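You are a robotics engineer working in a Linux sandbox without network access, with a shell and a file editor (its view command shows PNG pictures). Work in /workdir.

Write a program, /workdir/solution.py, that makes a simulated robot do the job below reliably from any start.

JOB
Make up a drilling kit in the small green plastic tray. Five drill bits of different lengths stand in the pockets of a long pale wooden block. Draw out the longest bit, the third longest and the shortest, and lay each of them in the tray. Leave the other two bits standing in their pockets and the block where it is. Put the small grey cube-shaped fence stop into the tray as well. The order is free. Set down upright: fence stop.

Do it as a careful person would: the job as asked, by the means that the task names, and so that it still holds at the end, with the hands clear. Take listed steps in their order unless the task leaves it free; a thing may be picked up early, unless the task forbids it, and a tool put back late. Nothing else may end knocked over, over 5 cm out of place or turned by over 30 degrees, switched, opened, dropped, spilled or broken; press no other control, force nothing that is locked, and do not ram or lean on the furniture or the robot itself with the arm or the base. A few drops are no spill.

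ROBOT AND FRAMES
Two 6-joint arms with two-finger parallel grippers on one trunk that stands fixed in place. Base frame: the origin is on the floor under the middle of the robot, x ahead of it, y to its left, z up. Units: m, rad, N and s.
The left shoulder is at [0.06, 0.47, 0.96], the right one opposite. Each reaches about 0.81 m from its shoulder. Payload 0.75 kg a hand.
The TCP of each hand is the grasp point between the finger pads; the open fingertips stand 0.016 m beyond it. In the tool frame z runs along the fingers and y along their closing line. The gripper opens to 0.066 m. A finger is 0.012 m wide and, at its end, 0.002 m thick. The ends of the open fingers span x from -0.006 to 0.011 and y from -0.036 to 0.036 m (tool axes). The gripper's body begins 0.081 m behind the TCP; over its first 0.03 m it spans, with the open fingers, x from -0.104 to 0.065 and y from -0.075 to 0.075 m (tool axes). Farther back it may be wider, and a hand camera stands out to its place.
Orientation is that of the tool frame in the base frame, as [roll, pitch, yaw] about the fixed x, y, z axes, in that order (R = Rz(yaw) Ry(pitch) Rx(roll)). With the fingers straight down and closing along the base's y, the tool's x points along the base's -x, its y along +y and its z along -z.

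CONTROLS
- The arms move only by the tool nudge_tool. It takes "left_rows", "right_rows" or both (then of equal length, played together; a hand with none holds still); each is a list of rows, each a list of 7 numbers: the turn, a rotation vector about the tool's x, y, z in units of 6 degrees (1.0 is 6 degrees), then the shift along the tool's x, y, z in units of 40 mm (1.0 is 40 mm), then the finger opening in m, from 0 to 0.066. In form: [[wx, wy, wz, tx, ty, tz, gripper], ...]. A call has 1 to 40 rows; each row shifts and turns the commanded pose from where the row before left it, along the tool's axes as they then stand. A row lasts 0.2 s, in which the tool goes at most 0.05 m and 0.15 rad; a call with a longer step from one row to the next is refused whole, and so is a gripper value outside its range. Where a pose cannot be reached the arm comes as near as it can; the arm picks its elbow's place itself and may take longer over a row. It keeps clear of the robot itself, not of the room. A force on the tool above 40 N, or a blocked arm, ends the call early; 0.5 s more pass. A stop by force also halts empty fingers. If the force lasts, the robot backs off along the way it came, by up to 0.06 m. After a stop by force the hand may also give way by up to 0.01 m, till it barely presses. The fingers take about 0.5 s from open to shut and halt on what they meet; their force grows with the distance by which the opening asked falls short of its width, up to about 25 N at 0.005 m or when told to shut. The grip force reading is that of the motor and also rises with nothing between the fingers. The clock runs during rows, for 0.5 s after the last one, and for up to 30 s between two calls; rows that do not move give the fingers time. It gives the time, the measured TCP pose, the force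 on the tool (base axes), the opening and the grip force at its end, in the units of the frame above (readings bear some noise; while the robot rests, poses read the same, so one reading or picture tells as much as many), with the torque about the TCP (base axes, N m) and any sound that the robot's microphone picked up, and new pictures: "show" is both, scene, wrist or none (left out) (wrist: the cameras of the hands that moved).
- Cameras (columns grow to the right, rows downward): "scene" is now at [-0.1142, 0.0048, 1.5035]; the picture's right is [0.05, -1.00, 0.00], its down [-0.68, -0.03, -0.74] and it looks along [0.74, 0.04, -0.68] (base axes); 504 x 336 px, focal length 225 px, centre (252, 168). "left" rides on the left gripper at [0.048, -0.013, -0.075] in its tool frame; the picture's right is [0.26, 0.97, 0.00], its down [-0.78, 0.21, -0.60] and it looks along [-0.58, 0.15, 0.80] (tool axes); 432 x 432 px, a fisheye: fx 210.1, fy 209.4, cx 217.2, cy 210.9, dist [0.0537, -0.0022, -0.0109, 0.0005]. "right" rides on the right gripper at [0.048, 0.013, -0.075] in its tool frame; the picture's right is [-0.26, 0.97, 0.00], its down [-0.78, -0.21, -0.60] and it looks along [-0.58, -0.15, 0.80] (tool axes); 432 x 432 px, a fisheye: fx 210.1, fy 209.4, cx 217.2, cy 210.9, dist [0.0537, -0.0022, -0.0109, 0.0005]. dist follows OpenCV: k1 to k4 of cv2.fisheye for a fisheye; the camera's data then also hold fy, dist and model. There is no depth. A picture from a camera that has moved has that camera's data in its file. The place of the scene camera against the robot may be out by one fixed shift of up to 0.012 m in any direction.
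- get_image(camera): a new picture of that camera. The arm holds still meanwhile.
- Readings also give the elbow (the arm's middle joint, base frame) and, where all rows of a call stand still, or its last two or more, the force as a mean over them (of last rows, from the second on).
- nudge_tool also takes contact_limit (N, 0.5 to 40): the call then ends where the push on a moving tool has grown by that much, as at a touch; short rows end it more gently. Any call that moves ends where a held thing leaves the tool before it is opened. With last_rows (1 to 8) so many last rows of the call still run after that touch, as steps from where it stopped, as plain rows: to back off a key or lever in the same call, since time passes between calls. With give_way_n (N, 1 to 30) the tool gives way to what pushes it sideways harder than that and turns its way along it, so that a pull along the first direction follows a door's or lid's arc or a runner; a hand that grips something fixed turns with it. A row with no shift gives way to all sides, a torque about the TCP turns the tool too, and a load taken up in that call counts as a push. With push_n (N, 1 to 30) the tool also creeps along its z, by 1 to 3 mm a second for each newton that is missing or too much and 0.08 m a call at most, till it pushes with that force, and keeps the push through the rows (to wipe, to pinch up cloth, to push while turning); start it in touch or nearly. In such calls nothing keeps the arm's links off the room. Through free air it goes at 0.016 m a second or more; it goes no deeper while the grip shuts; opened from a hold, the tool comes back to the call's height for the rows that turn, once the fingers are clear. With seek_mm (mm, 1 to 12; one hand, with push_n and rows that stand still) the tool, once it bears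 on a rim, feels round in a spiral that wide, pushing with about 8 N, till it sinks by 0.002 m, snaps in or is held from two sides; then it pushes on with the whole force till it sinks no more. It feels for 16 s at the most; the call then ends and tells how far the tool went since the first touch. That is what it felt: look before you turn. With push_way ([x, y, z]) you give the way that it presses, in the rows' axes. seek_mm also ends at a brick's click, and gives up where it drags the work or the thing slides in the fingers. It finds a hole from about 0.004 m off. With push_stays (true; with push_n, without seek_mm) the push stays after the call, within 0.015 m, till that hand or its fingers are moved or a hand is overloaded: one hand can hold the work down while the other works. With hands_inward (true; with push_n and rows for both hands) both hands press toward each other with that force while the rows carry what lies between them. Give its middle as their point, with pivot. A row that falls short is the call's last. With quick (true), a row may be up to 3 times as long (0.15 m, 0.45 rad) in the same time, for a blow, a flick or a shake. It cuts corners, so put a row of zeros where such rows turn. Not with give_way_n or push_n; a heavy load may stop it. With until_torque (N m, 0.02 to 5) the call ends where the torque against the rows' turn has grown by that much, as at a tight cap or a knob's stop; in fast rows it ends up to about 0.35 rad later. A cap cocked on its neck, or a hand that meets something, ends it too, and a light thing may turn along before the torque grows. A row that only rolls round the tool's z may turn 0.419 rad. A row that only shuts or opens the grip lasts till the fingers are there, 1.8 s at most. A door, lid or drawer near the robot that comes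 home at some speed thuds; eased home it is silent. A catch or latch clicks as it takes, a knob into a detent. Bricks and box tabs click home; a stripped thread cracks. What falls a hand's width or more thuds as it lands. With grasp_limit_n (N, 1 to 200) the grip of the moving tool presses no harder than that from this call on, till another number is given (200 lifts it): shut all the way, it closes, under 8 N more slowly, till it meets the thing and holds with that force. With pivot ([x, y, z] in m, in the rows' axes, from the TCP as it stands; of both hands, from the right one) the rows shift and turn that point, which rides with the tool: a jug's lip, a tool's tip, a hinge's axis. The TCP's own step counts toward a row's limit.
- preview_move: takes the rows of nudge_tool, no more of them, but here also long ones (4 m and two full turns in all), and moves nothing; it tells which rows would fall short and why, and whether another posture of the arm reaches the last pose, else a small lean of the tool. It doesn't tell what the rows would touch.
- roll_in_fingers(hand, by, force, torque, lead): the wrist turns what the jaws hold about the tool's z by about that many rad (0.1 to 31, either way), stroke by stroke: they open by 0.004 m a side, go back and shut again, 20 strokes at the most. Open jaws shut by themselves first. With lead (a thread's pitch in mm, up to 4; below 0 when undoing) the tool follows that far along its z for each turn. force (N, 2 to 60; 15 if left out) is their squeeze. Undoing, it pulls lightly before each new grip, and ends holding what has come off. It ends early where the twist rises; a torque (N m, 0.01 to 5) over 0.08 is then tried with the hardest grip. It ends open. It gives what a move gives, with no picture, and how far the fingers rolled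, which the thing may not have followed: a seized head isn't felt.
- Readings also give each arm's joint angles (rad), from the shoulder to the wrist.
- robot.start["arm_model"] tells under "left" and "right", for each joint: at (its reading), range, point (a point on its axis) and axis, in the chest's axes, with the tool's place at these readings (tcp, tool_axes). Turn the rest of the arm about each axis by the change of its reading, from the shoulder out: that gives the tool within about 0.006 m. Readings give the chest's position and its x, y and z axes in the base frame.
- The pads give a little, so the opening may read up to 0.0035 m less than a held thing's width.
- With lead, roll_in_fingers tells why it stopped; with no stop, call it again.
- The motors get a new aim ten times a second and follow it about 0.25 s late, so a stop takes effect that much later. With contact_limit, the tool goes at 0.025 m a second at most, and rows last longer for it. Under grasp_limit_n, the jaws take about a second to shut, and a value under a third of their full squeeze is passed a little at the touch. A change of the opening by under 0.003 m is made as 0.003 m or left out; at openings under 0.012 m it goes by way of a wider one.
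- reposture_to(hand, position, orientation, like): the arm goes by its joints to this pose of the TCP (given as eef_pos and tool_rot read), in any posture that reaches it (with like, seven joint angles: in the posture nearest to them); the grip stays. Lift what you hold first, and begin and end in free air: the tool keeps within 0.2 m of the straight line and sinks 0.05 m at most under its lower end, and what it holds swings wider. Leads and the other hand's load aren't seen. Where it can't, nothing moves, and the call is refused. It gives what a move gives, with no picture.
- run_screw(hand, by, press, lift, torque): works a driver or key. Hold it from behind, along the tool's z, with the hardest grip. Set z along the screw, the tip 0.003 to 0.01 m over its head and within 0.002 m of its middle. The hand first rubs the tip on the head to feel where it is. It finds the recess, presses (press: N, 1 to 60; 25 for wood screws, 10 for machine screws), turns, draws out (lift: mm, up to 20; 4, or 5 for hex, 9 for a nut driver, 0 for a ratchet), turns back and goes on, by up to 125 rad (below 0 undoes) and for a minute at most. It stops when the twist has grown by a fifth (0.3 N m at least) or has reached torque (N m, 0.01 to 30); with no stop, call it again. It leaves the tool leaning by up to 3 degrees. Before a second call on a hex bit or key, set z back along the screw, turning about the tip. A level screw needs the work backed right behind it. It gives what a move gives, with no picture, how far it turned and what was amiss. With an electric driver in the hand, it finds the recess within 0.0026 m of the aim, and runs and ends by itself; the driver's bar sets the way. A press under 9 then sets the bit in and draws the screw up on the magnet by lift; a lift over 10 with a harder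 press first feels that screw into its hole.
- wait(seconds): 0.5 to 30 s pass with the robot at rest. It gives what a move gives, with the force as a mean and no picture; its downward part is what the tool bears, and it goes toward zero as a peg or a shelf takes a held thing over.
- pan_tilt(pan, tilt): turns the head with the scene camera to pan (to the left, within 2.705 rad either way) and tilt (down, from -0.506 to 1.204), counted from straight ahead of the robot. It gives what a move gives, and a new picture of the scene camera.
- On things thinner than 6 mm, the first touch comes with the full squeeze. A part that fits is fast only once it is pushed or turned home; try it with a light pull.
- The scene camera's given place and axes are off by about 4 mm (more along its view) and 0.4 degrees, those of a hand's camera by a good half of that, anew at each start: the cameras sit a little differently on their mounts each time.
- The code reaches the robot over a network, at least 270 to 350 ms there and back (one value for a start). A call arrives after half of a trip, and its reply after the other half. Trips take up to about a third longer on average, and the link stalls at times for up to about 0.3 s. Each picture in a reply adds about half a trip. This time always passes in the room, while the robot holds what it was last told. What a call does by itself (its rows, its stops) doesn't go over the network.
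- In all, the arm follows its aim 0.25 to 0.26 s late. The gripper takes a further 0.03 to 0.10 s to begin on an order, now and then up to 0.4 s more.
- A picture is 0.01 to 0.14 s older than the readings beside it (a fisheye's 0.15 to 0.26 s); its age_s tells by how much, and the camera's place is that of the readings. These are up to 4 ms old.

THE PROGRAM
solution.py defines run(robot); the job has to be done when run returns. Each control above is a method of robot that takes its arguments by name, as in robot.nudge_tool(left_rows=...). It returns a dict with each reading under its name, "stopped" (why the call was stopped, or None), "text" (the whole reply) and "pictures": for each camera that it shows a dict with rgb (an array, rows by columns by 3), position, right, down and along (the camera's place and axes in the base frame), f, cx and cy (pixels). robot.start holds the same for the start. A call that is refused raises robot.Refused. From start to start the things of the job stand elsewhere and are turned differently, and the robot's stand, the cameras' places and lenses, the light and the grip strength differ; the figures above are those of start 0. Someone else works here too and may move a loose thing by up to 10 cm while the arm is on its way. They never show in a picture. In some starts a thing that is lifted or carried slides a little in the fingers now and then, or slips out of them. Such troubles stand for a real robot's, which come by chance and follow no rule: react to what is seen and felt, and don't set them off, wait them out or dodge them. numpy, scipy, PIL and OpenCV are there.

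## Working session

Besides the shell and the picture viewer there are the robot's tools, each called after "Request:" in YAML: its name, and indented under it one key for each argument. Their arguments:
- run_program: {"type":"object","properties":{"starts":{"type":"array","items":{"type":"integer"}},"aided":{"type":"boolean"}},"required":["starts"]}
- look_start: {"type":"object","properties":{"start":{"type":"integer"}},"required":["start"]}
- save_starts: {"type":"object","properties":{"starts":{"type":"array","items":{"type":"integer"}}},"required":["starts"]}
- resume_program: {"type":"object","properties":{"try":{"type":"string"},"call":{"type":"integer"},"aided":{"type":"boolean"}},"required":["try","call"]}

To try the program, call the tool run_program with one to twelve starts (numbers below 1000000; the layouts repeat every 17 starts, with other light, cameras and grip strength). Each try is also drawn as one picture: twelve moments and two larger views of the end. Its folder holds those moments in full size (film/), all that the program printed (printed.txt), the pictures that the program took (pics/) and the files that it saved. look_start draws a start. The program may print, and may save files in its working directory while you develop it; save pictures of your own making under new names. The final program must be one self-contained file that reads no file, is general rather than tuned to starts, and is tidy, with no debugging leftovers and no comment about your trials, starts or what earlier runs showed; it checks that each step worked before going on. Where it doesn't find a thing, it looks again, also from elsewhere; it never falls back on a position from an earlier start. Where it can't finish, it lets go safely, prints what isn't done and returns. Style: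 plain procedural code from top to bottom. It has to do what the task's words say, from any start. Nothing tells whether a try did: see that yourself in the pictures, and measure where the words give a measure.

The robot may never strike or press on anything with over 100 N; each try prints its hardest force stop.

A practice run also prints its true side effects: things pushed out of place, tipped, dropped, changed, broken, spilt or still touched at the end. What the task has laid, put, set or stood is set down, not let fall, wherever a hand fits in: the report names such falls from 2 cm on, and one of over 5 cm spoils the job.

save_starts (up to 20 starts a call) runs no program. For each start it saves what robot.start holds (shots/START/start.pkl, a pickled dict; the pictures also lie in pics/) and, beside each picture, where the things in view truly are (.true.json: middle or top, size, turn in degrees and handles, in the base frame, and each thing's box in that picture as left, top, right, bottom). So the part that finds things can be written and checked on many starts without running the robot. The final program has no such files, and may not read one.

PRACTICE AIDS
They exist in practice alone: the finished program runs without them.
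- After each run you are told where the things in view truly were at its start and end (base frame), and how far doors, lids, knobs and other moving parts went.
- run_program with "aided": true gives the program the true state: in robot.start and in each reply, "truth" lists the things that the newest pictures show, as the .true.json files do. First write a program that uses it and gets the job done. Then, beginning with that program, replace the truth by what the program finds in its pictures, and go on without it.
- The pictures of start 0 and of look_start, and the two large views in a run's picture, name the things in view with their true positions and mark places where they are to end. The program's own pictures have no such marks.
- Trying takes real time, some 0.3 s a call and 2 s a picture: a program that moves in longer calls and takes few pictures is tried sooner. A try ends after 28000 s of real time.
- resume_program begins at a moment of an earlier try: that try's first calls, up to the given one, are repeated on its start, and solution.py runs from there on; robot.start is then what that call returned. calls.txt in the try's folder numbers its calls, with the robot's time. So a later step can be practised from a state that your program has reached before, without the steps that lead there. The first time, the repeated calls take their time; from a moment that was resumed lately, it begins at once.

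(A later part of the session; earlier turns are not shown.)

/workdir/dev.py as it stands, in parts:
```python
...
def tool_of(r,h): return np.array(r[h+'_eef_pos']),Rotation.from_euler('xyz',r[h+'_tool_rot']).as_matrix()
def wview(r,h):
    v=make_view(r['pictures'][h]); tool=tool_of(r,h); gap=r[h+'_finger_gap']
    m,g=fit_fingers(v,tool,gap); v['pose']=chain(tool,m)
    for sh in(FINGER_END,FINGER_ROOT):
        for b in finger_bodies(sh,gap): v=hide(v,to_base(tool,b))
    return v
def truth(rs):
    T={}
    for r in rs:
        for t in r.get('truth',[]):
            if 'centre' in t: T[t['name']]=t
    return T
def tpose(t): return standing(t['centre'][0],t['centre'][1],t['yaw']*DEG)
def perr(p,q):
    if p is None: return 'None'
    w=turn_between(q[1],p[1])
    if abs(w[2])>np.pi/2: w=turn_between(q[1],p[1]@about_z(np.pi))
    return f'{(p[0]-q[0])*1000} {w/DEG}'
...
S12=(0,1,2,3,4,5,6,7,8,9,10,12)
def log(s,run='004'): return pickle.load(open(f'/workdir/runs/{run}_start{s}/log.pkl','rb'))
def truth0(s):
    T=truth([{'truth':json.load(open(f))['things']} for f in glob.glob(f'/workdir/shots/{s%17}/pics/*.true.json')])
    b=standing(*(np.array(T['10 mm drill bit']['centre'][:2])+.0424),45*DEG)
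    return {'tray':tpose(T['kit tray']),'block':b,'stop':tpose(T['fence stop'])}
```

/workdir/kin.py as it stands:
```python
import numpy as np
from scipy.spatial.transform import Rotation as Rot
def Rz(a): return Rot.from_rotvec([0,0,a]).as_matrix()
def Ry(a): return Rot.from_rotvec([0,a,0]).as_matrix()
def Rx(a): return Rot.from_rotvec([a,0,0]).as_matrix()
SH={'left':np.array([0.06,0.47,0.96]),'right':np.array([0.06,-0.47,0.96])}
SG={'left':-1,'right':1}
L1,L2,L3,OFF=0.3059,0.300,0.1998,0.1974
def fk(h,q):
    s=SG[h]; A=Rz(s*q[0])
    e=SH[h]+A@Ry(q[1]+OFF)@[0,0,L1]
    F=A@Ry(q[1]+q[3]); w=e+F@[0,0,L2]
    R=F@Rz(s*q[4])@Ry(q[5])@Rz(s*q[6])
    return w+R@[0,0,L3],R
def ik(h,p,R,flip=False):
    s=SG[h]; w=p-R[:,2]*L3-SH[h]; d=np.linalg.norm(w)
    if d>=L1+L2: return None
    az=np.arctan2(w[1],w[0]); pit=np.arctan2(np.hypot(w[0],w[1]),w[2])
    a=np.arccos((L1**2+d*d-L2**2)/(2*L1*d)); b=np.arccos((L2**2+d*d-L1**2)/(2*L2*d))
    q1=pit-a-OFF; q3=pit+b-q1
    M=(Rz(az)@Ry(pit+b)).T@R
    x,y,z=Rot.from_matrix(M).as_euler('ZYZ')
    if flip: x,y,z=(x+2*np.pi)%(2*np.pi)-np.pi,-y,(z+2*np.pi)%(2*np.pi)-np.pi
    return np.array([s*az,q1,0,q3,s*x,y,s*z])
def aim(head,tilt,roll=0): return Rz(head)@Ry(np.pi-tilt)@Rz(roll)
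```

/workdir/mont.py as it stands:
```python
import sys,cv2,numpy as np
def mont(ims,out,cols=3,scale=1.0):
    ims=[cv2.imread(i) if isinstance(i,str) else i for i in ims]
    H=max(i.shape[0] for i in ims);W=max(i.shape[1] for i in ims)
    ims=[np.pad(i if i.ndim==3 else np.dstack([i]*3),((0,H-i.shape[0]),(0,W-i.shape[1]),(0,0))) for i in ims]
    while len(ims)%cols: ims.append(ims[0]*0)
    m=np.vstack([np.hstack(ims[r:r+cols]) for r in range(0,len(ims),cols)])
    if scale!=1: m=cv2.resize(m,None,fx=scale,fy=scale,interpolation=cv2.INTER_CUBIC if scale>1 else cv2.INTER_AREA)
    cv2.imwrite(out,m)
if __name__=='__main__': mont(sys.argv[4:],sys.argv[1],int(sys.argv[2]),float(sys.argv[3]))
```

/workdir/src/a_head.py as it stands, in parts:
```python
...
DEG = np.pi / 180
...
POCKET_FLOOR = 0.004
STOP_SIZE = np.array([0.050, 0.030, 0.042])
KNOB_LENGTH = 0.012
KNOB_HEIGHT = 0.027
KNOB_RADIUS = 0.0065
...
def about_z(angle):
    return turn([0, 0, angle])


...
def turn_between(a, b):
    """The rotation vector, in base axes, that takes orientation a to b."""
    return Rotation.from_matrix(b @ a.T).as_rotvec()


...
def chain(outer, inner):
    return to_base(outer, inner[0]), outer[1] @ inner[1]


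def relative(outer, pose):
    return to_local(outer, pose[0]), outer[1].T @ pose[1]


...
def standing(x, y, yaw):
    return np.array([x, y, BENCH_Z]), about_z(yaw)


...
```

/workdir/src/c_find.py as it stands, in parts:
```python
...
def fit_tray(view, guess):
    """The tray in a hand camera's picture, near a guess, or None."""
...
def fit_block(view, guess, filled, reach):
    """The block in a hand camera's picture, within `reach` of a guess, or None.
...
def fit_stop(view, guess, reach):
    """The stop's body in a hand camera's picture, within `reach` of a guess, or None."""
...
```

View /workdir/my/m.png

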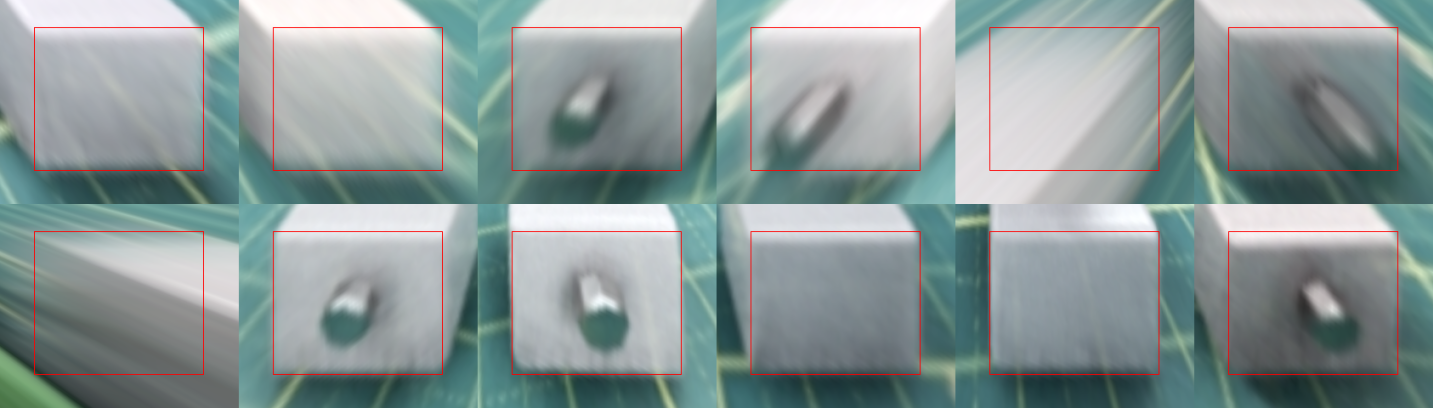

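```bash
cd /workdir && P=runs/004_start3/pics; python3 mont.py my/m.png 4 1.0 $P/006_left.png $P/007_left.png $P/015_left.png $P/016_left.png $P/021_scene.png $P/023_right.png $P/024_right.png $P/026_right.png
```

```text
(no output)
```

View /workdir/my/m.png

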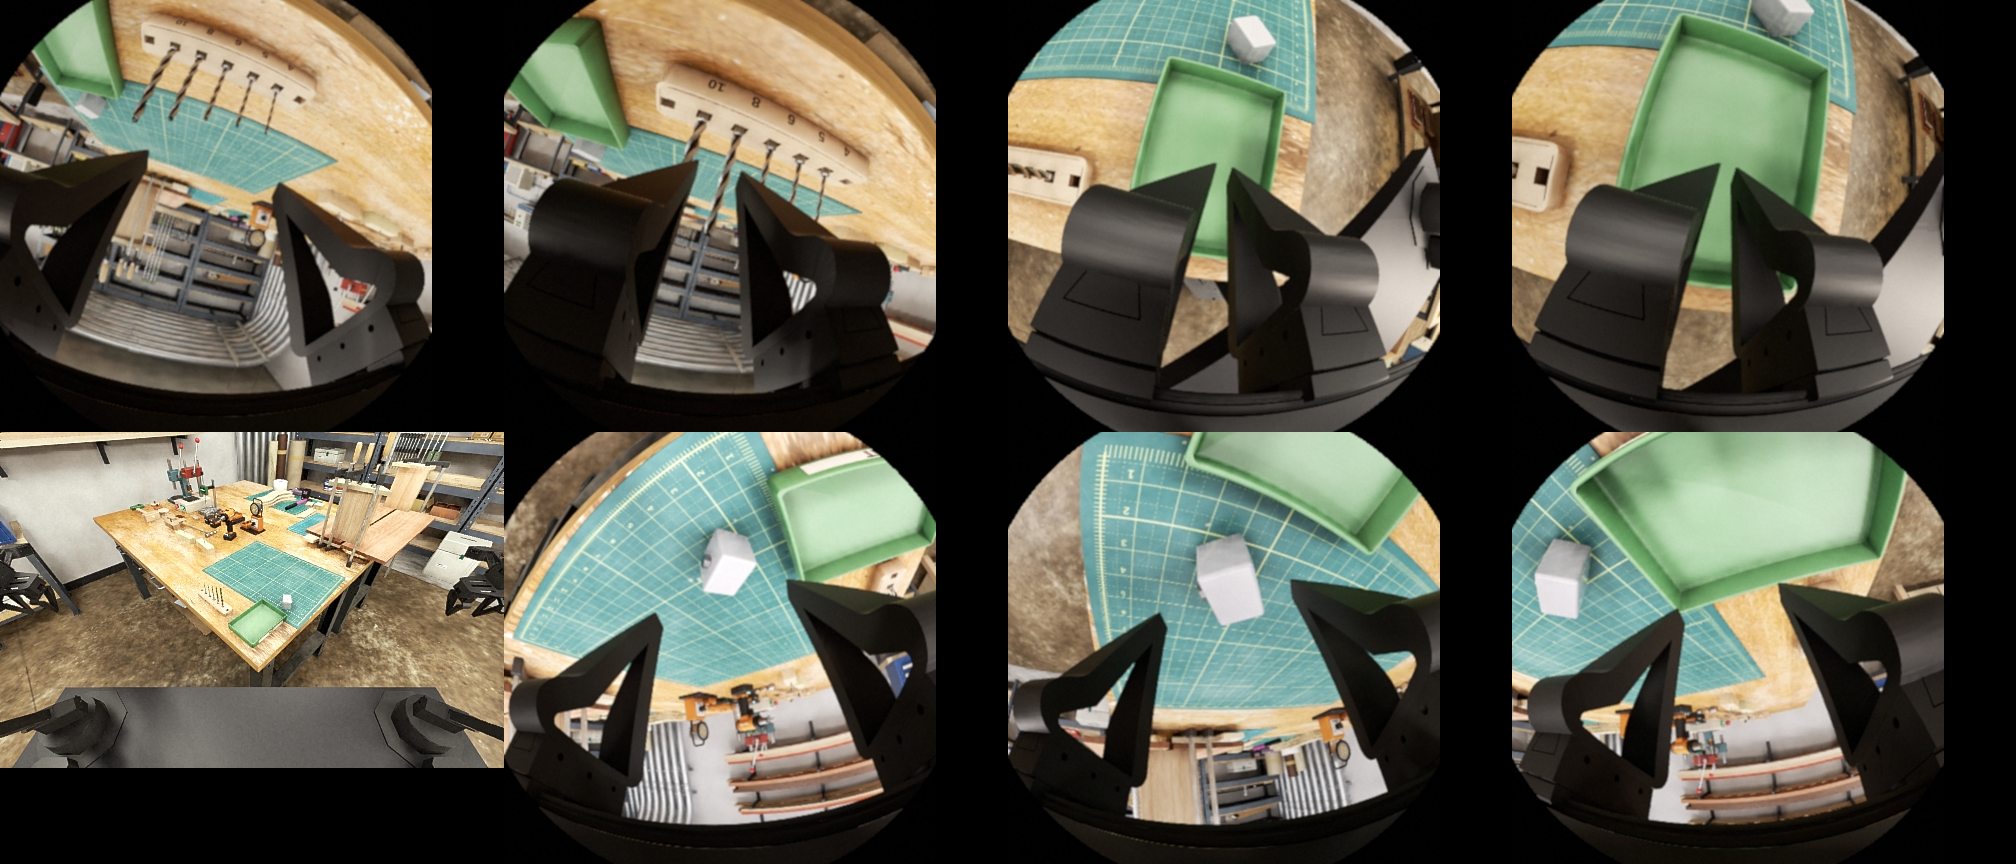

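```bash
cd /workdir && sed -i 's/STOP_SIZE = np.array(\[0.050, 0.030, 0.042\])/STOP_SIZE = np.array([0.050, 0.034, 0.042])/; s/KNOB_LENGTH = 0.012/KNOB_LENGTH = 0.008/; s/KNOB_HEIGHT = 0.027/KNOB_HEIGHT = 0.026/' src/a_head.py && cat > t15.py <<'E'
from dev import *
import kin
from scipy.optimize import least_squares
OUT={}
for s in S12:
    L=log(s); T0=truth0(s); rows=[]
    rho=0
    for tag,h,aim,r in L:
        if tag not in('survey','pre','tray','traylow'): continue
        v=wview(r,h); tool=tool_of(r,h); mount=relative(tool,v['pose'])
        est=(tool[0],tool[1]@about_z(rho)); v['pose']=chain(est,mount)
        if tag in('survey','pre'):
            T=(T0['block'][0]-[0,0,.001],T0['block'][1]); p,g=fit_block(v,T,None if tag=='survey' else range(1,6),0.03 if tag=='survey' else 0.02)
        else:
            T=T0['tray']; p,g=fit_tray(v,T)
        true=chain(T,relative(p,est))
        w=tool[1].T@turn_between(tool[1],true[1])
        if tag=='survey': rho=w[2]
        rows.append((tag,np.array(r[h+'_joint angles']),tool,true,g.mean()))
        print(s,tag,round(g.mean(),2),'dp',(true[0]-tool[0])*1000,'w(tool)',w/DEG, 'fk-read',(kin.fk(h,rows[-1][1])[0]-tool[0])*1000)
    OUT[s]=rows
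    def res(d):
        o=[]
        for tag,q,tool,true,g in rows:
            a=kin.fk('left',q); b=kin.fk('left',q+np.insert(d,2,0)*DEG)
            o+=[(b[0]-a[0]+tool[0]-true[0])*1000/1.5,turn_between(true[1],b[1]@a[1].T@tool[1])/DEG/.7]
        return np.concatenate(o+[d/[1,1,1,3,3,6]])
    f=least_squares(res,np.zeros(6)); print('   offs',f.x); print((f.fun[:-6].reshape(-1,6)*[1.5,1.5,1.5,.7,.7,.7]))
pickle.dump(OUT,open('my/true_tools.pkl','wb'))
E
python3 t15.py
```

```text
0 survey 1.0 dp [-2.8  1.  -1.4] w(tool) [ 0.2 -0.2 -1.1] fk-read [ 0.4 -0.2 -0.7]
0 pre 0.92 dp [-3.1 -0.5 -1. ] w(tool) [ 0.4 -0.3 -1.1] fk-read [ 0.3  0.3 -0.2]
0 tray 1.0 dp [2.1 0.1 5.7] w(tool) [ 0.1 -1.7 -1.3] fk-read [ 0.6 -0.2 -1.1]
0 traylow 1.0 dp [ 0.4 -0.5  5.1] w(tool) [ 0.5 -1.8 -1. ] fk-read [ 0.2 -0.3 -0.5]
   offs [ 0.2 -0.3 -0.2 -0.8  0.8  1.9]
[[ 0.9 -0.7  2.8  0.6  0.4  0.1]
 [ 0.9 -0.2  2.6  0.6  0.4 -0. ]
 [-2.4  2.  -2.9 -0.8 -1.3  0.3]
 [-0.7  1.9 -2.4 -1.2 -1.   0.1]]
1 survey 0.98 dp [ 3.5 -6.5  9.8] w(tool) [ 0.6 -0.2  7.6] fk-read [ 0.1 -0.6  0.1]
1 pre 1.0 dp [-3.4 -3.1  4.7] w(tool) [-1.9 -0.4  7.9] fk-read [ 0.3 -0.1  0. ]
1 tray 1.0 dp [ -6.4 -15.4   7.2] w(tool) [0.6 1.4 7.1] fk-read [ 1.1  0.1 -0.3]
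1 traylow 0.99 dp [-10.1 -14.4   4.3] w(tool) [0.6 2.1 7.6] fk-read [ 0.4 -0.3 -0.5]
   offs [ 1.3 -0.2  0.2 -1.5 -2.5 -5.4]
[[-4.2 -2.2 -4.1 -0.8 -2.   0.9]
 [ 3.6 -4.2 -0.7 -1.  -0.2 -0.3]
 [ 0.1  3.9 -0.7 -1.3 -0.5 -0.7]
 [ 2.8  2.3  2.2 -1.   0.3 -0.6]]
2 survey 1.0 dp [-0.3 -4.7  6.7] w(tool) [-2.5 -0.5 -5.5] fk-read [ 0.4  0.4 -0. ]
2 pre 0.93 dp [-0.5  0.6  4.8] w(tool) [-1.8 -0.8 -5.5] fk-read [ 0.5 -0.3  0.1]
2 tray 0.99 dp [-1.4 -7.9  8.1] w(tool) [ 0.5  0.9 -5.5] fk-read [ 0.8  0.1 -0.7]
2 traylow 0.99 dp [-2.9 -6.8  8. ] w(tool) [ 0.5  1.1 -5.4] fk-read [ 0.1  0.1 -1.1]
   offs [ 0.8 -0.7  0.6 -1.2 -2.   7. ]
[[ 0.4  1.8 -1.4 -1.1  0.  -0.9]
 [ 0.5 -3.3  0.4 -0.3  0.  -0.5]
 [-0.5  2.  -0.5 -0.9 -0.7  0.1]
 [ 0.6  0.4 -0.1 -0.8 -0.6 -0.1]]
3 survey 0.96 dp [ 3.  -0.9 12.4] w(tool) [-2.  -0.2 -6.5] fk-read [ 0.4 -0.1 -0.7]
3 pre 0.94 dp [ 5.3 13.2  6.7] w(tool) [-1.  -1.1 -7.6] fk-read [ 0.2 -0.4 -0.5]
3 tray 0.99 dp [4.  5.2 7.5] w(tool) [-2.7 -1.4 -6.3] fk-read [ 0.2 -0.8  0. ]
3 traylow 1.0 dp [5.5 7.7 7.1] w(tool) [-1.4 -1.6 -6.8] fk-read [ 0.4  0.1 -0.5]
   offs [-1.6 -0.9  0.1  4.5  0.6  1.9]
[[-1.   6.4 -2.4 -2.7 -0.  -2. ]
 [ 0.6 -4.8  1.4 -0.3  0.2 -0.9]
 [-0.9  0.6 -1.  -0.6 -1.1  0.6]
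 [ 0.3 -0.9 -0.6 -1.  -0.9  0.3]]
4 survey 1.0 dp [ 0.7 -0.8  2. ] w(tool) [-0.2 -0.3 -2. ] fk-read [0.4 0.2 0.4]
4 pre 0.97 dp [1.8 0.3 2. ] w(tool) [-0.2 -0.3 -2.3] fk-read [ 0.2 -0.3 -0.5]
4 tray 1.0 dp [ 1.4 -1.   1.9] w(tool) [-0.5 -1.2 -1.8] fk-read [ 0.  -0.4  0.6]
4 traylow 1.0 dp [ 1.3 -0.3  1. ] w(tool) [-0.1 -1.2 -1.8] fk-read [ 0.5 -0.2 -0.7]
   offs [-0.2  0.2 -0.6  0.4  0.5  1.5]
[[ 0.4  0.5 -0.  -0.1  0.4 -0.4]
 [-0.3 -0.7 -0.1 -0.   0.1 -0.6]
 [-0.5  1.1 -0.7 -0.8 -0.7  0.2]
 [-0.1  0.2  0.1 -1.  -0.5  0. ]]
5 survey 1.0 dp [1.8 0.8 5.9] w(tool) [-0.4 -0.4 -1.1] fk-read [ 0.6 -0.2  0.1]
5 pre 0.96 dp [2.6 3.5 3.9] w(tool) [-0.5 -0.8 -1.3] fk-read [-0.   0.  -0.8]
5 tray 0.99 dp [ 1.  -3.4  2.5] w(tool) [-1.1 -0.5 -0.7] fk-read [ 0.5  0.2 -0.1]
5 traylow 0.99 dp [-0.1 -1.9  2.2] w(tool) [-0.7 -0.3 -0.9] fk-read [ 0.3  0.2 -0.4]
   offs [-0.4 -0.2  0.   1.7 -0.6 -0.6]
[[ 0.1 -0.4 -2.  -0.8 -0.2 -0.5]
 [ 0.5 -1.9 -0.2 -0.2  0.  -0.3]
 [-0.9  2.   0.2 -0.8 -0.5 -0.1]
 [ 1.   0.9  0.5 -0.8 -0.2 -0.1]]
6 survey 1.0 dp [ 0.8 -7.2  7.1] w(tool) [-1.3 -0.3 -3. ] fk-read [ 0.5 -0.5 -0.4]
6 pre 0.98 dp [ 1.8 -3.4  4.3] w(tool) [-1.2 -0.8 -3.1] fk-read [ 0.3 -0.  -0.7]
6 tray 1.0 dp [ -3.2 -10.7   1.6] w(tool) [-0.4  0.6 -3.1] fk-read [ 0.6 -0.9 -0.3]
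6 traylow 0.99 dp [-4.4 -9.7  0.6] w(tool) [-0.4  0.8 -3. ] fk-read [ 0.2 -0.3 -0.6]
   offs [ 0.7  0.3 -0.5  0.1 -1.3  3.4]
[[ 1.3  0.8 -3.3 -1.4 -0.1 -0.8]
 [ 0.6 -2.1 -1.5 -0.6  0.1 -0.6]
 [-0.6  1.9  1.  -0.8 -0.2 -0.4]
 [ 0.4  0.7  1.8 -0.7  0.  -0.3]]
7 survey 1.0 dp [0.9 2.8 0.8] w(tool) [ 1.3 -0.2  0.4] fk-read [ 0.1 -0.1 -0.2]
7 pre 0.92 dp [ 4.9  3.4 -1.5] w(tool) [ 1.  -0.4  0. ] fk-read [0.6 0.2 0.1]
7 tray 0.99 dp [ 4.   3.9 -2.1] w(tool) [-1.6 -2.4  0.9] fk-read [ 0.  -0.5 -0.2]
7 traylow 1.0 dp [ 4.3  4.4 -2.4] w(tool) [-1.  -2.5  0.6] fk-read [ 0.1 -0.5 -0.5]
   offs [-1.1  0.5 -0.9  2.9  1.8 -3.6]
[[ 1.4 -0.5  0.2  0.2  0.2 -0.2]
 [-0.7  0.5  0.6  0.9  0.6  0.1]
 [-1.4  0.4 -0.4 -0.6 -0.7  0.2]
 [-0.2  0.6 -0.3 -0.7 -0.6  0.2]]
8 survey 1.0 dp [-1.3 -1.7  2.4] w(tool) [-0.  -0.3  1.2] fk-read [ 0.7  0.6 -0. ]
8 pre 0.94 dp [-1.7 -2.   1.3] w(tool) [ 0.  -0.4  1.2] fk-read [ 0.3  0.1 -0.6]
8 tray 0.99 dp [-3.1 -3.5  0.1] w(tool) [0.3 0.2 1. ] fk-read [ 0.5 -0.3 -0.4]
8 traylow 0.95 dp [-4.  -3.5 -4.3] w(tool) [ 1.1  1.6 -0.3] fk-read [-0.2 -0.6  0.3]
   offs [ 0.4 -0.   0.2 -0.4 -0.7 -0.2]
[[ 0.  -1.2 -2.6 -0.2  0.2  0.3]
 [ 0.4 -0.8 -1.7  0.   0.2  0.5]
 [ 0.6  0.  -0.1 -0.5  0.1  0.1]
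 [ 1.1  0.2  4.2  0.6  0.9 -1.6]]
9 survey 0.98 dp [-1.4 -1.7 -2.1] w(tool) [ 0.5 -0.2  3.7] fk-read [ 0.5 -0.3  0.9]
9 pre 0.97 dp [-4.5 -6.2 -1.4] w(tool) [-0.1 -0.   3.7] fk-read [-0.1 -0.5 -0.8]
9 tray 0.99 dp [-1.6 -5.2  2.5] w(tool) [ 1.4 -0.7  3.3] fk-read [ 0.  -0.5  0.3]
9 traylow 1.0 dp [-2.7 -5.7  2. ] w(tool) [ 1.  -0.9  3.7] fk-read [ 0.2 -0.3  0.7]
   offs [ 0.9  0.3 -0.5 -2.4  0.2 -0.9]
[[-0.3 -2.2  1.4  0.9  0.1  0.6]
 [ 1.3  0.2  0.7  0.2  0.5 -0.4]
 [-0.5  2.1 -1.3 -1.  -0.6 -0.2]
 [-0.4  1.6 -1.  -1.2 -0.6 -0.1]]
10 survey 1.0 dp [-0.1  2.2 -6.4] w(tool) [1.6 0.4 5.1] fk-read [ 0.5 -0.  -0.1]
10 pre 0.98 dp [-1.3 -2.6 -5.4] w(tool) [0.7 0.5 5. ] fk-read [-0.2 -0.5 -0.5]
10 tray 1.0 dp [ 2.7  1.1 -1.4] w(tool) [ 1.  -2.5  4.6] fk-read [ 1.   0.  -0.6]
10 traylow 1.0 dp [1.4 0.3 0.1] w(tool) [ 1.6 -2.4  5.2] fk-read [ 0.6  0.2 -0.7]
   offs [ 0.1  0.5 -0.8 -1.3  1.3 -3.9]
[[-0.4 -2.3  3.   1.3 -0.2  1. ]
 [ 0.2  1.5  1.8  0.8  0.2  0.1]
 [-1.8  1.7 -1.7 -1.1 -1.1  0.1]
 [-0.7  2.  -3.2 -1.5 -0.5 -0. ]]
12 survey 1.0 dp [0.5 4.  1.1] w(tool) [-0.1  0.  -3.6] fk-read [ 0.4 -0.1 -0.2]
12 pre 0.84 dp [ 5.1  9.2 -1.3] w(tool) [-0.2  0.  -4.1] fk-read [ 0.4 -0.3 -0.1]
12 tray 0.99 dp [2.9 5.7 1.8] w(tool) [-2.  -2.5 -2.7] fk-read [-0.1 -0.6 -0.5]
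12 traylow 1.0 dp [4.2 7.  1.6] w(tool) [-1.2 -2.7 -3.2] fk-read [ 0.6 -0.2 -0.3]
   offs [-1.2 -0.4 -0.1  3.3  1.3 -0.2]
[[ 0.6  1.7  0.5 -0.1  0.9 -0.7]
 [-0.2 -0.6  1.7  0.8  0.6 -0.1]
 [-0.8  0.2 -1.1 -0.4 -0.7  0.3]
 [-0.3 -0.4 -1.  -0.7 -0.7  0.2]]
```

```bash
cd /workdir && cat > t16.py <<'E'
from dev import *
L=log(3)
for tag,h,aim,r in L:
    if tag=='scene2': print(r['text'][:600]); print(r.keys())
for s in range(17):
    r=pickle.load(open(f'shots/{s}/start.pkl','rb'))
    print(s,r['left_eef_pos'],r['right_eef_pos'],np.degrees(r['left_joint angles']),np.degrees(r['right_joint angles']),r['chest position'])
ims=[]
for s in S12:
    for tag,h,aim,r in log(s):
        if tag in('stop','stopnear'):
            v=wview(r,h); T=truth([r])
            if 'fence stop' not in T: print(s,tag,'no truth'); continue
            g=tpose(T['fence stop']); t=time.time()
            p,good=fit_stop(v,standing(g[0][0]+.01,g[0][1]-.01,0),0.03)
            print(s,tag,good.sum(),round(good.mean(),2),perr(p,g),round(time.time()-t,2))
E
python3 t16.py
```

```text
taken
dict_keys(['stopped', 'text', 'taken', 'truth', 'pictures'])
0 [0.3379, 0.7066, 1.074] [0.2628, -0.1228, 1.0831] [-40.4   2.6   0.   84.2   0.   95.4 -40.4] [59.7  9.2  0.  73.9 -0.1 97.6 59.6] [-0.0, -0.0001, 0.9599]
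1 [0.3431, 0.7004, 1.087] [0.3099, -0.1716, 1.0915] [-39.1   2.7   0.   81.6  -0.1  97.8 -39.1] [50.   6.6  0.  75.7  0.  98.3 50. ] [0.0, 0.0001, 0.96]
2 [0.3094, 0.7355, 1.0488] [0.2776, -0.0822, 1.0816] [-46.8   2.4   0.   89.4   0.   90.4 -46.8] [ 60.6  18.7   0.   60.5   0.2 101.6  60.5] [-0.0001, 0.0, 0.96]
3 [0.3478, 0.2329, 1.0926] [0.2742, -0.0953, 1.0593] [39.5  3.5  0.  79.5  0.1 97.7 39.4] [60.3 15.   0.  70.3  0.  95.4 60.3] [-0.0001, -0.0, 0.9602]
4 [0.3588, 0.2158, 1.0604] [0.2748, -0.0934, 1.0599] [40.4  6.8  0.  81.4  0.  92.5 40.3] [60.3 15.4  0.  69.6  0.  95.7 60.1] [-0.0, 0.0, 0.96]
5 [0.2641, 0.1206, 1.1007] [0.3553, -0.2206, 1.0605] [ 59.7  10.3   0.   68.9   0.  101.5  59.7] [40.1  5.6  0.  83.   0.1 92.  39.9] [-0.0, 0.0, 0.96]
6 [0.3133, 0.1658, 1.0609] [0.277, -0.0855, 1.0598] [50.2  7.5  0.  80.4  0.  92.6 50.1] [60.5 17.2  0.  66.9  0.  96.6 60.4] [0.0002, -0.0, 0.9598]
7 [0.3243, 0.7209, 1.0497] [0.3135, -0.1649, 1.1101] [-43.5   2.5   0.   89.    0.   90.8 -43.5] [ 50.3   8.9   0.   69.1   0.  102.6  50.2] [0.0, -0.0, 0.96]
8 [0.3494, 0.6913, 1.0472] [0.2606, -0.1264, 1.1002] [-37.4   2.4   0.   89.6   0.   90.2 -37.4] [ 59.7   8.8   0.   71.    0.  100.8  59.6] [-0.0, 0.0001, 0.96]
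9 [0.2641, 0.121, 1.1061] [0.3131, -0.1652, 1.0927] [ 59.7  10.5   0.   67.6   0.  102.7  59.6] [50.3  8.2  0.  73.4  0.  99.  50.2] [-0.0001, 0.0, 0.9599]
10 [0.2768, 0.0874, 1.06] [0.2699, -0.106, 1.0605] [60.5 16.7  0.  67.6  0.  96.3 60.5] [60.  12.5  0.  73.7  0.  94.5 59.9] [-0.0002, 0.0, 0.9601]
11 [0.3337, 0.7122, 1.0872] [0.3131, -0.1663, 1.0601] [-41.5   2.8   0.   81.4  -0.1  97.8 -41.4] [50.2  7.5  0.  80.6  0.  92.7 50.2] [0.0002, 0.0, 0.96]
12 [0.2742, 0.0952, 1.0593] [0.3136, -0.1651, 1.1011] [60.2 15.1  0.  70.2  0.1 95.6 60.2] [ 50.2   8.5   0.   71.3   0.  100.8  50.2] [0.0, 0.0, 0.96]
13 [0.2644, 0.1202, 1.0878] [0.2694, -0.1065, 1.0985] [59.7 10.   0.  71.9  0.  98.8 59.7] [ 60.   13.6   0.   64.8   0.1 102.4  59.9] [0.0001, 0.0001, 0.96]
14 [0.3224, 0.1473, 1.0607] [0.3208, -0.1491, 1.06] [50.9 11.6  0.  74.8  0.  94.2 50.8] [50.9 11.1  0.  75.7  0.  93.9 50.7] [-0.0, -0.0, 0.96]
15 [0.3096, 0.1738, 1.1251] [0.2765, -0.0876, 1.0594] [ 49.9   7.7   0.   67.6   0.  105.3  49.9] [60.5 16.7  0.  67.8  0.  96.2 60.2] [0.0001, 0.0001, 0.9598]
16 [0.2679, 0.1129, 1.1136] [0.3145, -0.1623, 1.0601] [ 59.8  13.    0.   62.7   0.  105.2  59.7] [50.3  8.2  0.  79.6  0.2 92.9 50.1] [-0.0001, -0.0001, 0.9601]
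0 stop 166 1.0 [-0.1  0.1 -7.6] [-1.3  1.2  0.5] 0.15
0 stopnear 101 0.95 [-5.8 14.2 -8.4] [-0.1 -0.8 -1. ] 0.15
1 stop 166 1.0 [1.3 6.6 2.9] [0.4 0.7 0. ] 0.15
1 stopnear 151 0.96 [-5.  27.4  0.6] [ 0.9  0.5 -0.4] 0.16
2 stop 159 0.96 [ 0.5  3.5 -2.1] [ 3.4  1.7 -8.5] 0.16
2 stopnear 152 0.99 [15.5 -5.9 13.9] [ 6.1  3.4 -6.8] 0.16
3 stop 159 0.96 [ 2.7  1.2 -6.5] [-1.8  0.4  3. ] 0.16
3 stopnear 150 0.9 [ 1.5 -2.3 -1.2] [-2.5  0.   2.3] 0.16
4 stop 164 0.99 [ 2.4  3.  -4.4] [ 1.6  1.6 -3.6] 0.16
4 stopnear 160 0.96 [ 3.3 -6.1 -2.8] [ 2.2  2.3 -4.2] 0.15
5 stop 166 1.0 [ 4.5  3.8 -3.8] [0.6 1.  2.2] 0.15
5 stopnear 166 1.0 [3.8 4.7 0.1] [1.  0.2 2.3] 0.16
6 stop 166 1.0 [ -5.8 -11.7 -10.9] [ 0.8  2.7 -1.9] 0.15
6 stopnear 166 1.0 [ 6.5 24.5 -4.4] [0.2 4.6 1.2] 0.15
7 stop 166 1.0 [ 5.2  5.5 -0.7] [ 1.1  1.5 -6.6] 0.16
7 stopnear 166 1.0 [6.1 5.8 3.7] [ 3.1  2.6 -4.5] 0.15
8 stop 166 1.0 [ 7.9  1.5 -0.7] [-1.6  0.1  0.8] 0.15
8 stopnear 121 0.96 [ 8.4 -0.5  4.3] [-0.7 -0.5  1.5] 0.16
9 stop 166 1.0 [ 6.   2.1 -3.3] [ 2.   1.6 -2.8] 0.16
9 stopnear 166 1.0 [ 4.4 -2.2 -3.1] [ 1.2  0.7 -3.9] 0.15
10 stop 157 0.95 [ 2.8  1.9 -6. ] [-3.   0.2  5.3] 0.15
10 stopnear 144 0.87 [ 1.3 -0.9  0.5] [-4.   1.8  4.7] 0.16
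12 stop 162 0.98 [2.6 2.9 3.1] [-0.2 -0.5  1.4] 0.15
12 stopnear 166 1.0 [ 1.6 -1.6  6.7] [ 1.1 -2.4 -1.6] 0.29
```

```bash
cd /workdir && cat > t17.py <<'E'
from dev import *
for s in (0,1,2,6,3):
    for tag,h,aim,r in log(s):
        if tag in('stop','stopnear','rtray'):
            T=truth([r]); v=wview(r,h)
            tr=truth0(s)['tray']; p,g=fit_tray(v,tr)
            print(s,tag,T.get('fence stop',{}).get('centre'),T.get('fence stop',{}).get('yaw'),np.degrees(r['right_joint angles']),r['right_eef_pos'],r['pictures'][h].get('age_s'),'tray',g.sum(),round(g.mean(),2),perr(p,tr))
E
python3 t17.py
```

```text
0 stop [0.711, -0.198, 0.884] 57.0 [22.6 41.6  0.  45.2  0.  64.5 -0.3] [0.65, -0.2244, 0.9859] 0.252 tray 31 0.63 [121.   54.3  15.4] [-0.1 -0.3  2.1]
0 stopnear [0.708, -0.106, 0.884] 53.0 [ 11.6  47.    0.   52.8  38.6  53.4 -61.5] [0.6782, -0.2413, 0.9268] 0.259 tray 35 0.43 [128.9 -21.5 -16.3] [-3.5 -1.8  4. ]
0 rtray [0.708, -0.106, 0.884] 53.0 [40.1 16.2  0.  90.7  3.4 45.3 -6.7] [0.4533, -0.1284, 0.9671] 0.251 tray 100 1.0 [ 0.8 -6.7 -6.3] [-2.1 -0.3  1.6]
1 stop [0.555, -0.269, 0.884] 45.0 [ 21.9   4.5   0.  103.    0.1  43.6  -0.3] [0.492, -0.2959, 0.9895] 0.233 tray 67 1.0 [ 6.3 12.8 -4.1] [ 0.5 -1.4  0.4]
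1 stopnear [0.582, -0.365, 0.884] 50.0 [ 17.6  20.5   0.   85.7  10.6  57.4 -31.9] [0.5329, -0.287, 0.9479] 0.236 tray 24 0.89 [-2.2  6.4 -0.9] [-0.3  0.4  1.2]
1 rtray [0.582, -0.365, 0.884] 50.0 [40.1 16.6  0.  90.9  3.4 46.1 -6.6] [0.4507, -0.1302, 0.9619] 0.244 tray 102 0.98 [1.9 3.3 1. ] [ 0.3 -0.8  1.3]
2 stop [0.627, -0.211, 0.884] -32.0 [24.5 21.3  0.  79.3  0.1 51.  -0.1] [0.5645, -0.2403, 0.9873] 0.187 tray 54 0.95 [23.  22.9 25.2] [ 5.2  1.4 -7.2]
2 stopnear [0.627, -0.211, 0.884] -32.0 [ 11.5  29.1   0.   84.7  48.   43.5 -75.8] [0.5962, -0.2564, 0.9294] 0.165 tray 56 0.64 [ 24.    9.7 -20.9] [ 2.3 -4.8 -8.4]
2 rtray [0.627, -0.208, 0.884] -38.0 [41.  35.5  0.  57.9  2.6 57.8 -5.2] [0.522, -0.059, 0.9764] 0.164 tray 99 0.95 [-5.1  6.1  6.2] [ 4.8  5.5 -5.1]
6 stop [0.535, -0.165, 0.884] 139.0 [32.6  9.9  0.  95.6  0.1 45.8 -0.3] [0.4777, -0.2029, 0.9902] 0.182 tray 82 1.0 [  4.3   4.6 -12.7] [ 1.   1.  -3.1]
6 stopnear [0.511, -0.223, 0.884] 133.0 [ 29.6  25.4   0.   77.9   7.5  58.7 -22.4] [0.5154, -0.1855, 0.9475] 0.183 tray 53 0.9 [ 4.1 12.5 -9.7] [ 0.4 -0.1 -3.7]
6 rtray [0.511, -0.223, 0.884] 133.0 [46.8 16.6  0.  90.6 -1.1 45.7  2.3] [0.418, -0.092, 0.9645] 0.191 tray 100 0.99 [ -1.5 -13.4  -5.5] [-1.7  3.4 -1.8]
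3 stop [0.53, -0.159, 0.884] -6.0 [33.4  9.7  0.  96.  -0.3 45.4  0.2] [0.4732, -0.1981, 0.9892] 0.244 tray 93 0.99 [ -3.7  -4.7 -11.6] [-1.6 -0.8  1.9]
3 stopnear [0.53, -0.159, 0.884] -6.0 [ 40.2  29.8   0.   70.7 -15.3  67.2  50.4] [0.5036, -0.1592, 0.9478] 0.248 tray 42 1.0 [ -6.6 -11.6  -1.6] [-0.2 -0.2  2.4]
3 rtray [0.53, -0.159, 0.884] -6.0 [46.6 26.   0.  76.7 -1.4 50.3  2.5] [0.4536, -0.0598, 0.9599] 0.256 tray 91 0.96 [ 2.5 -8.3 -5.5] [-1.7 -0.1  3.3]
```

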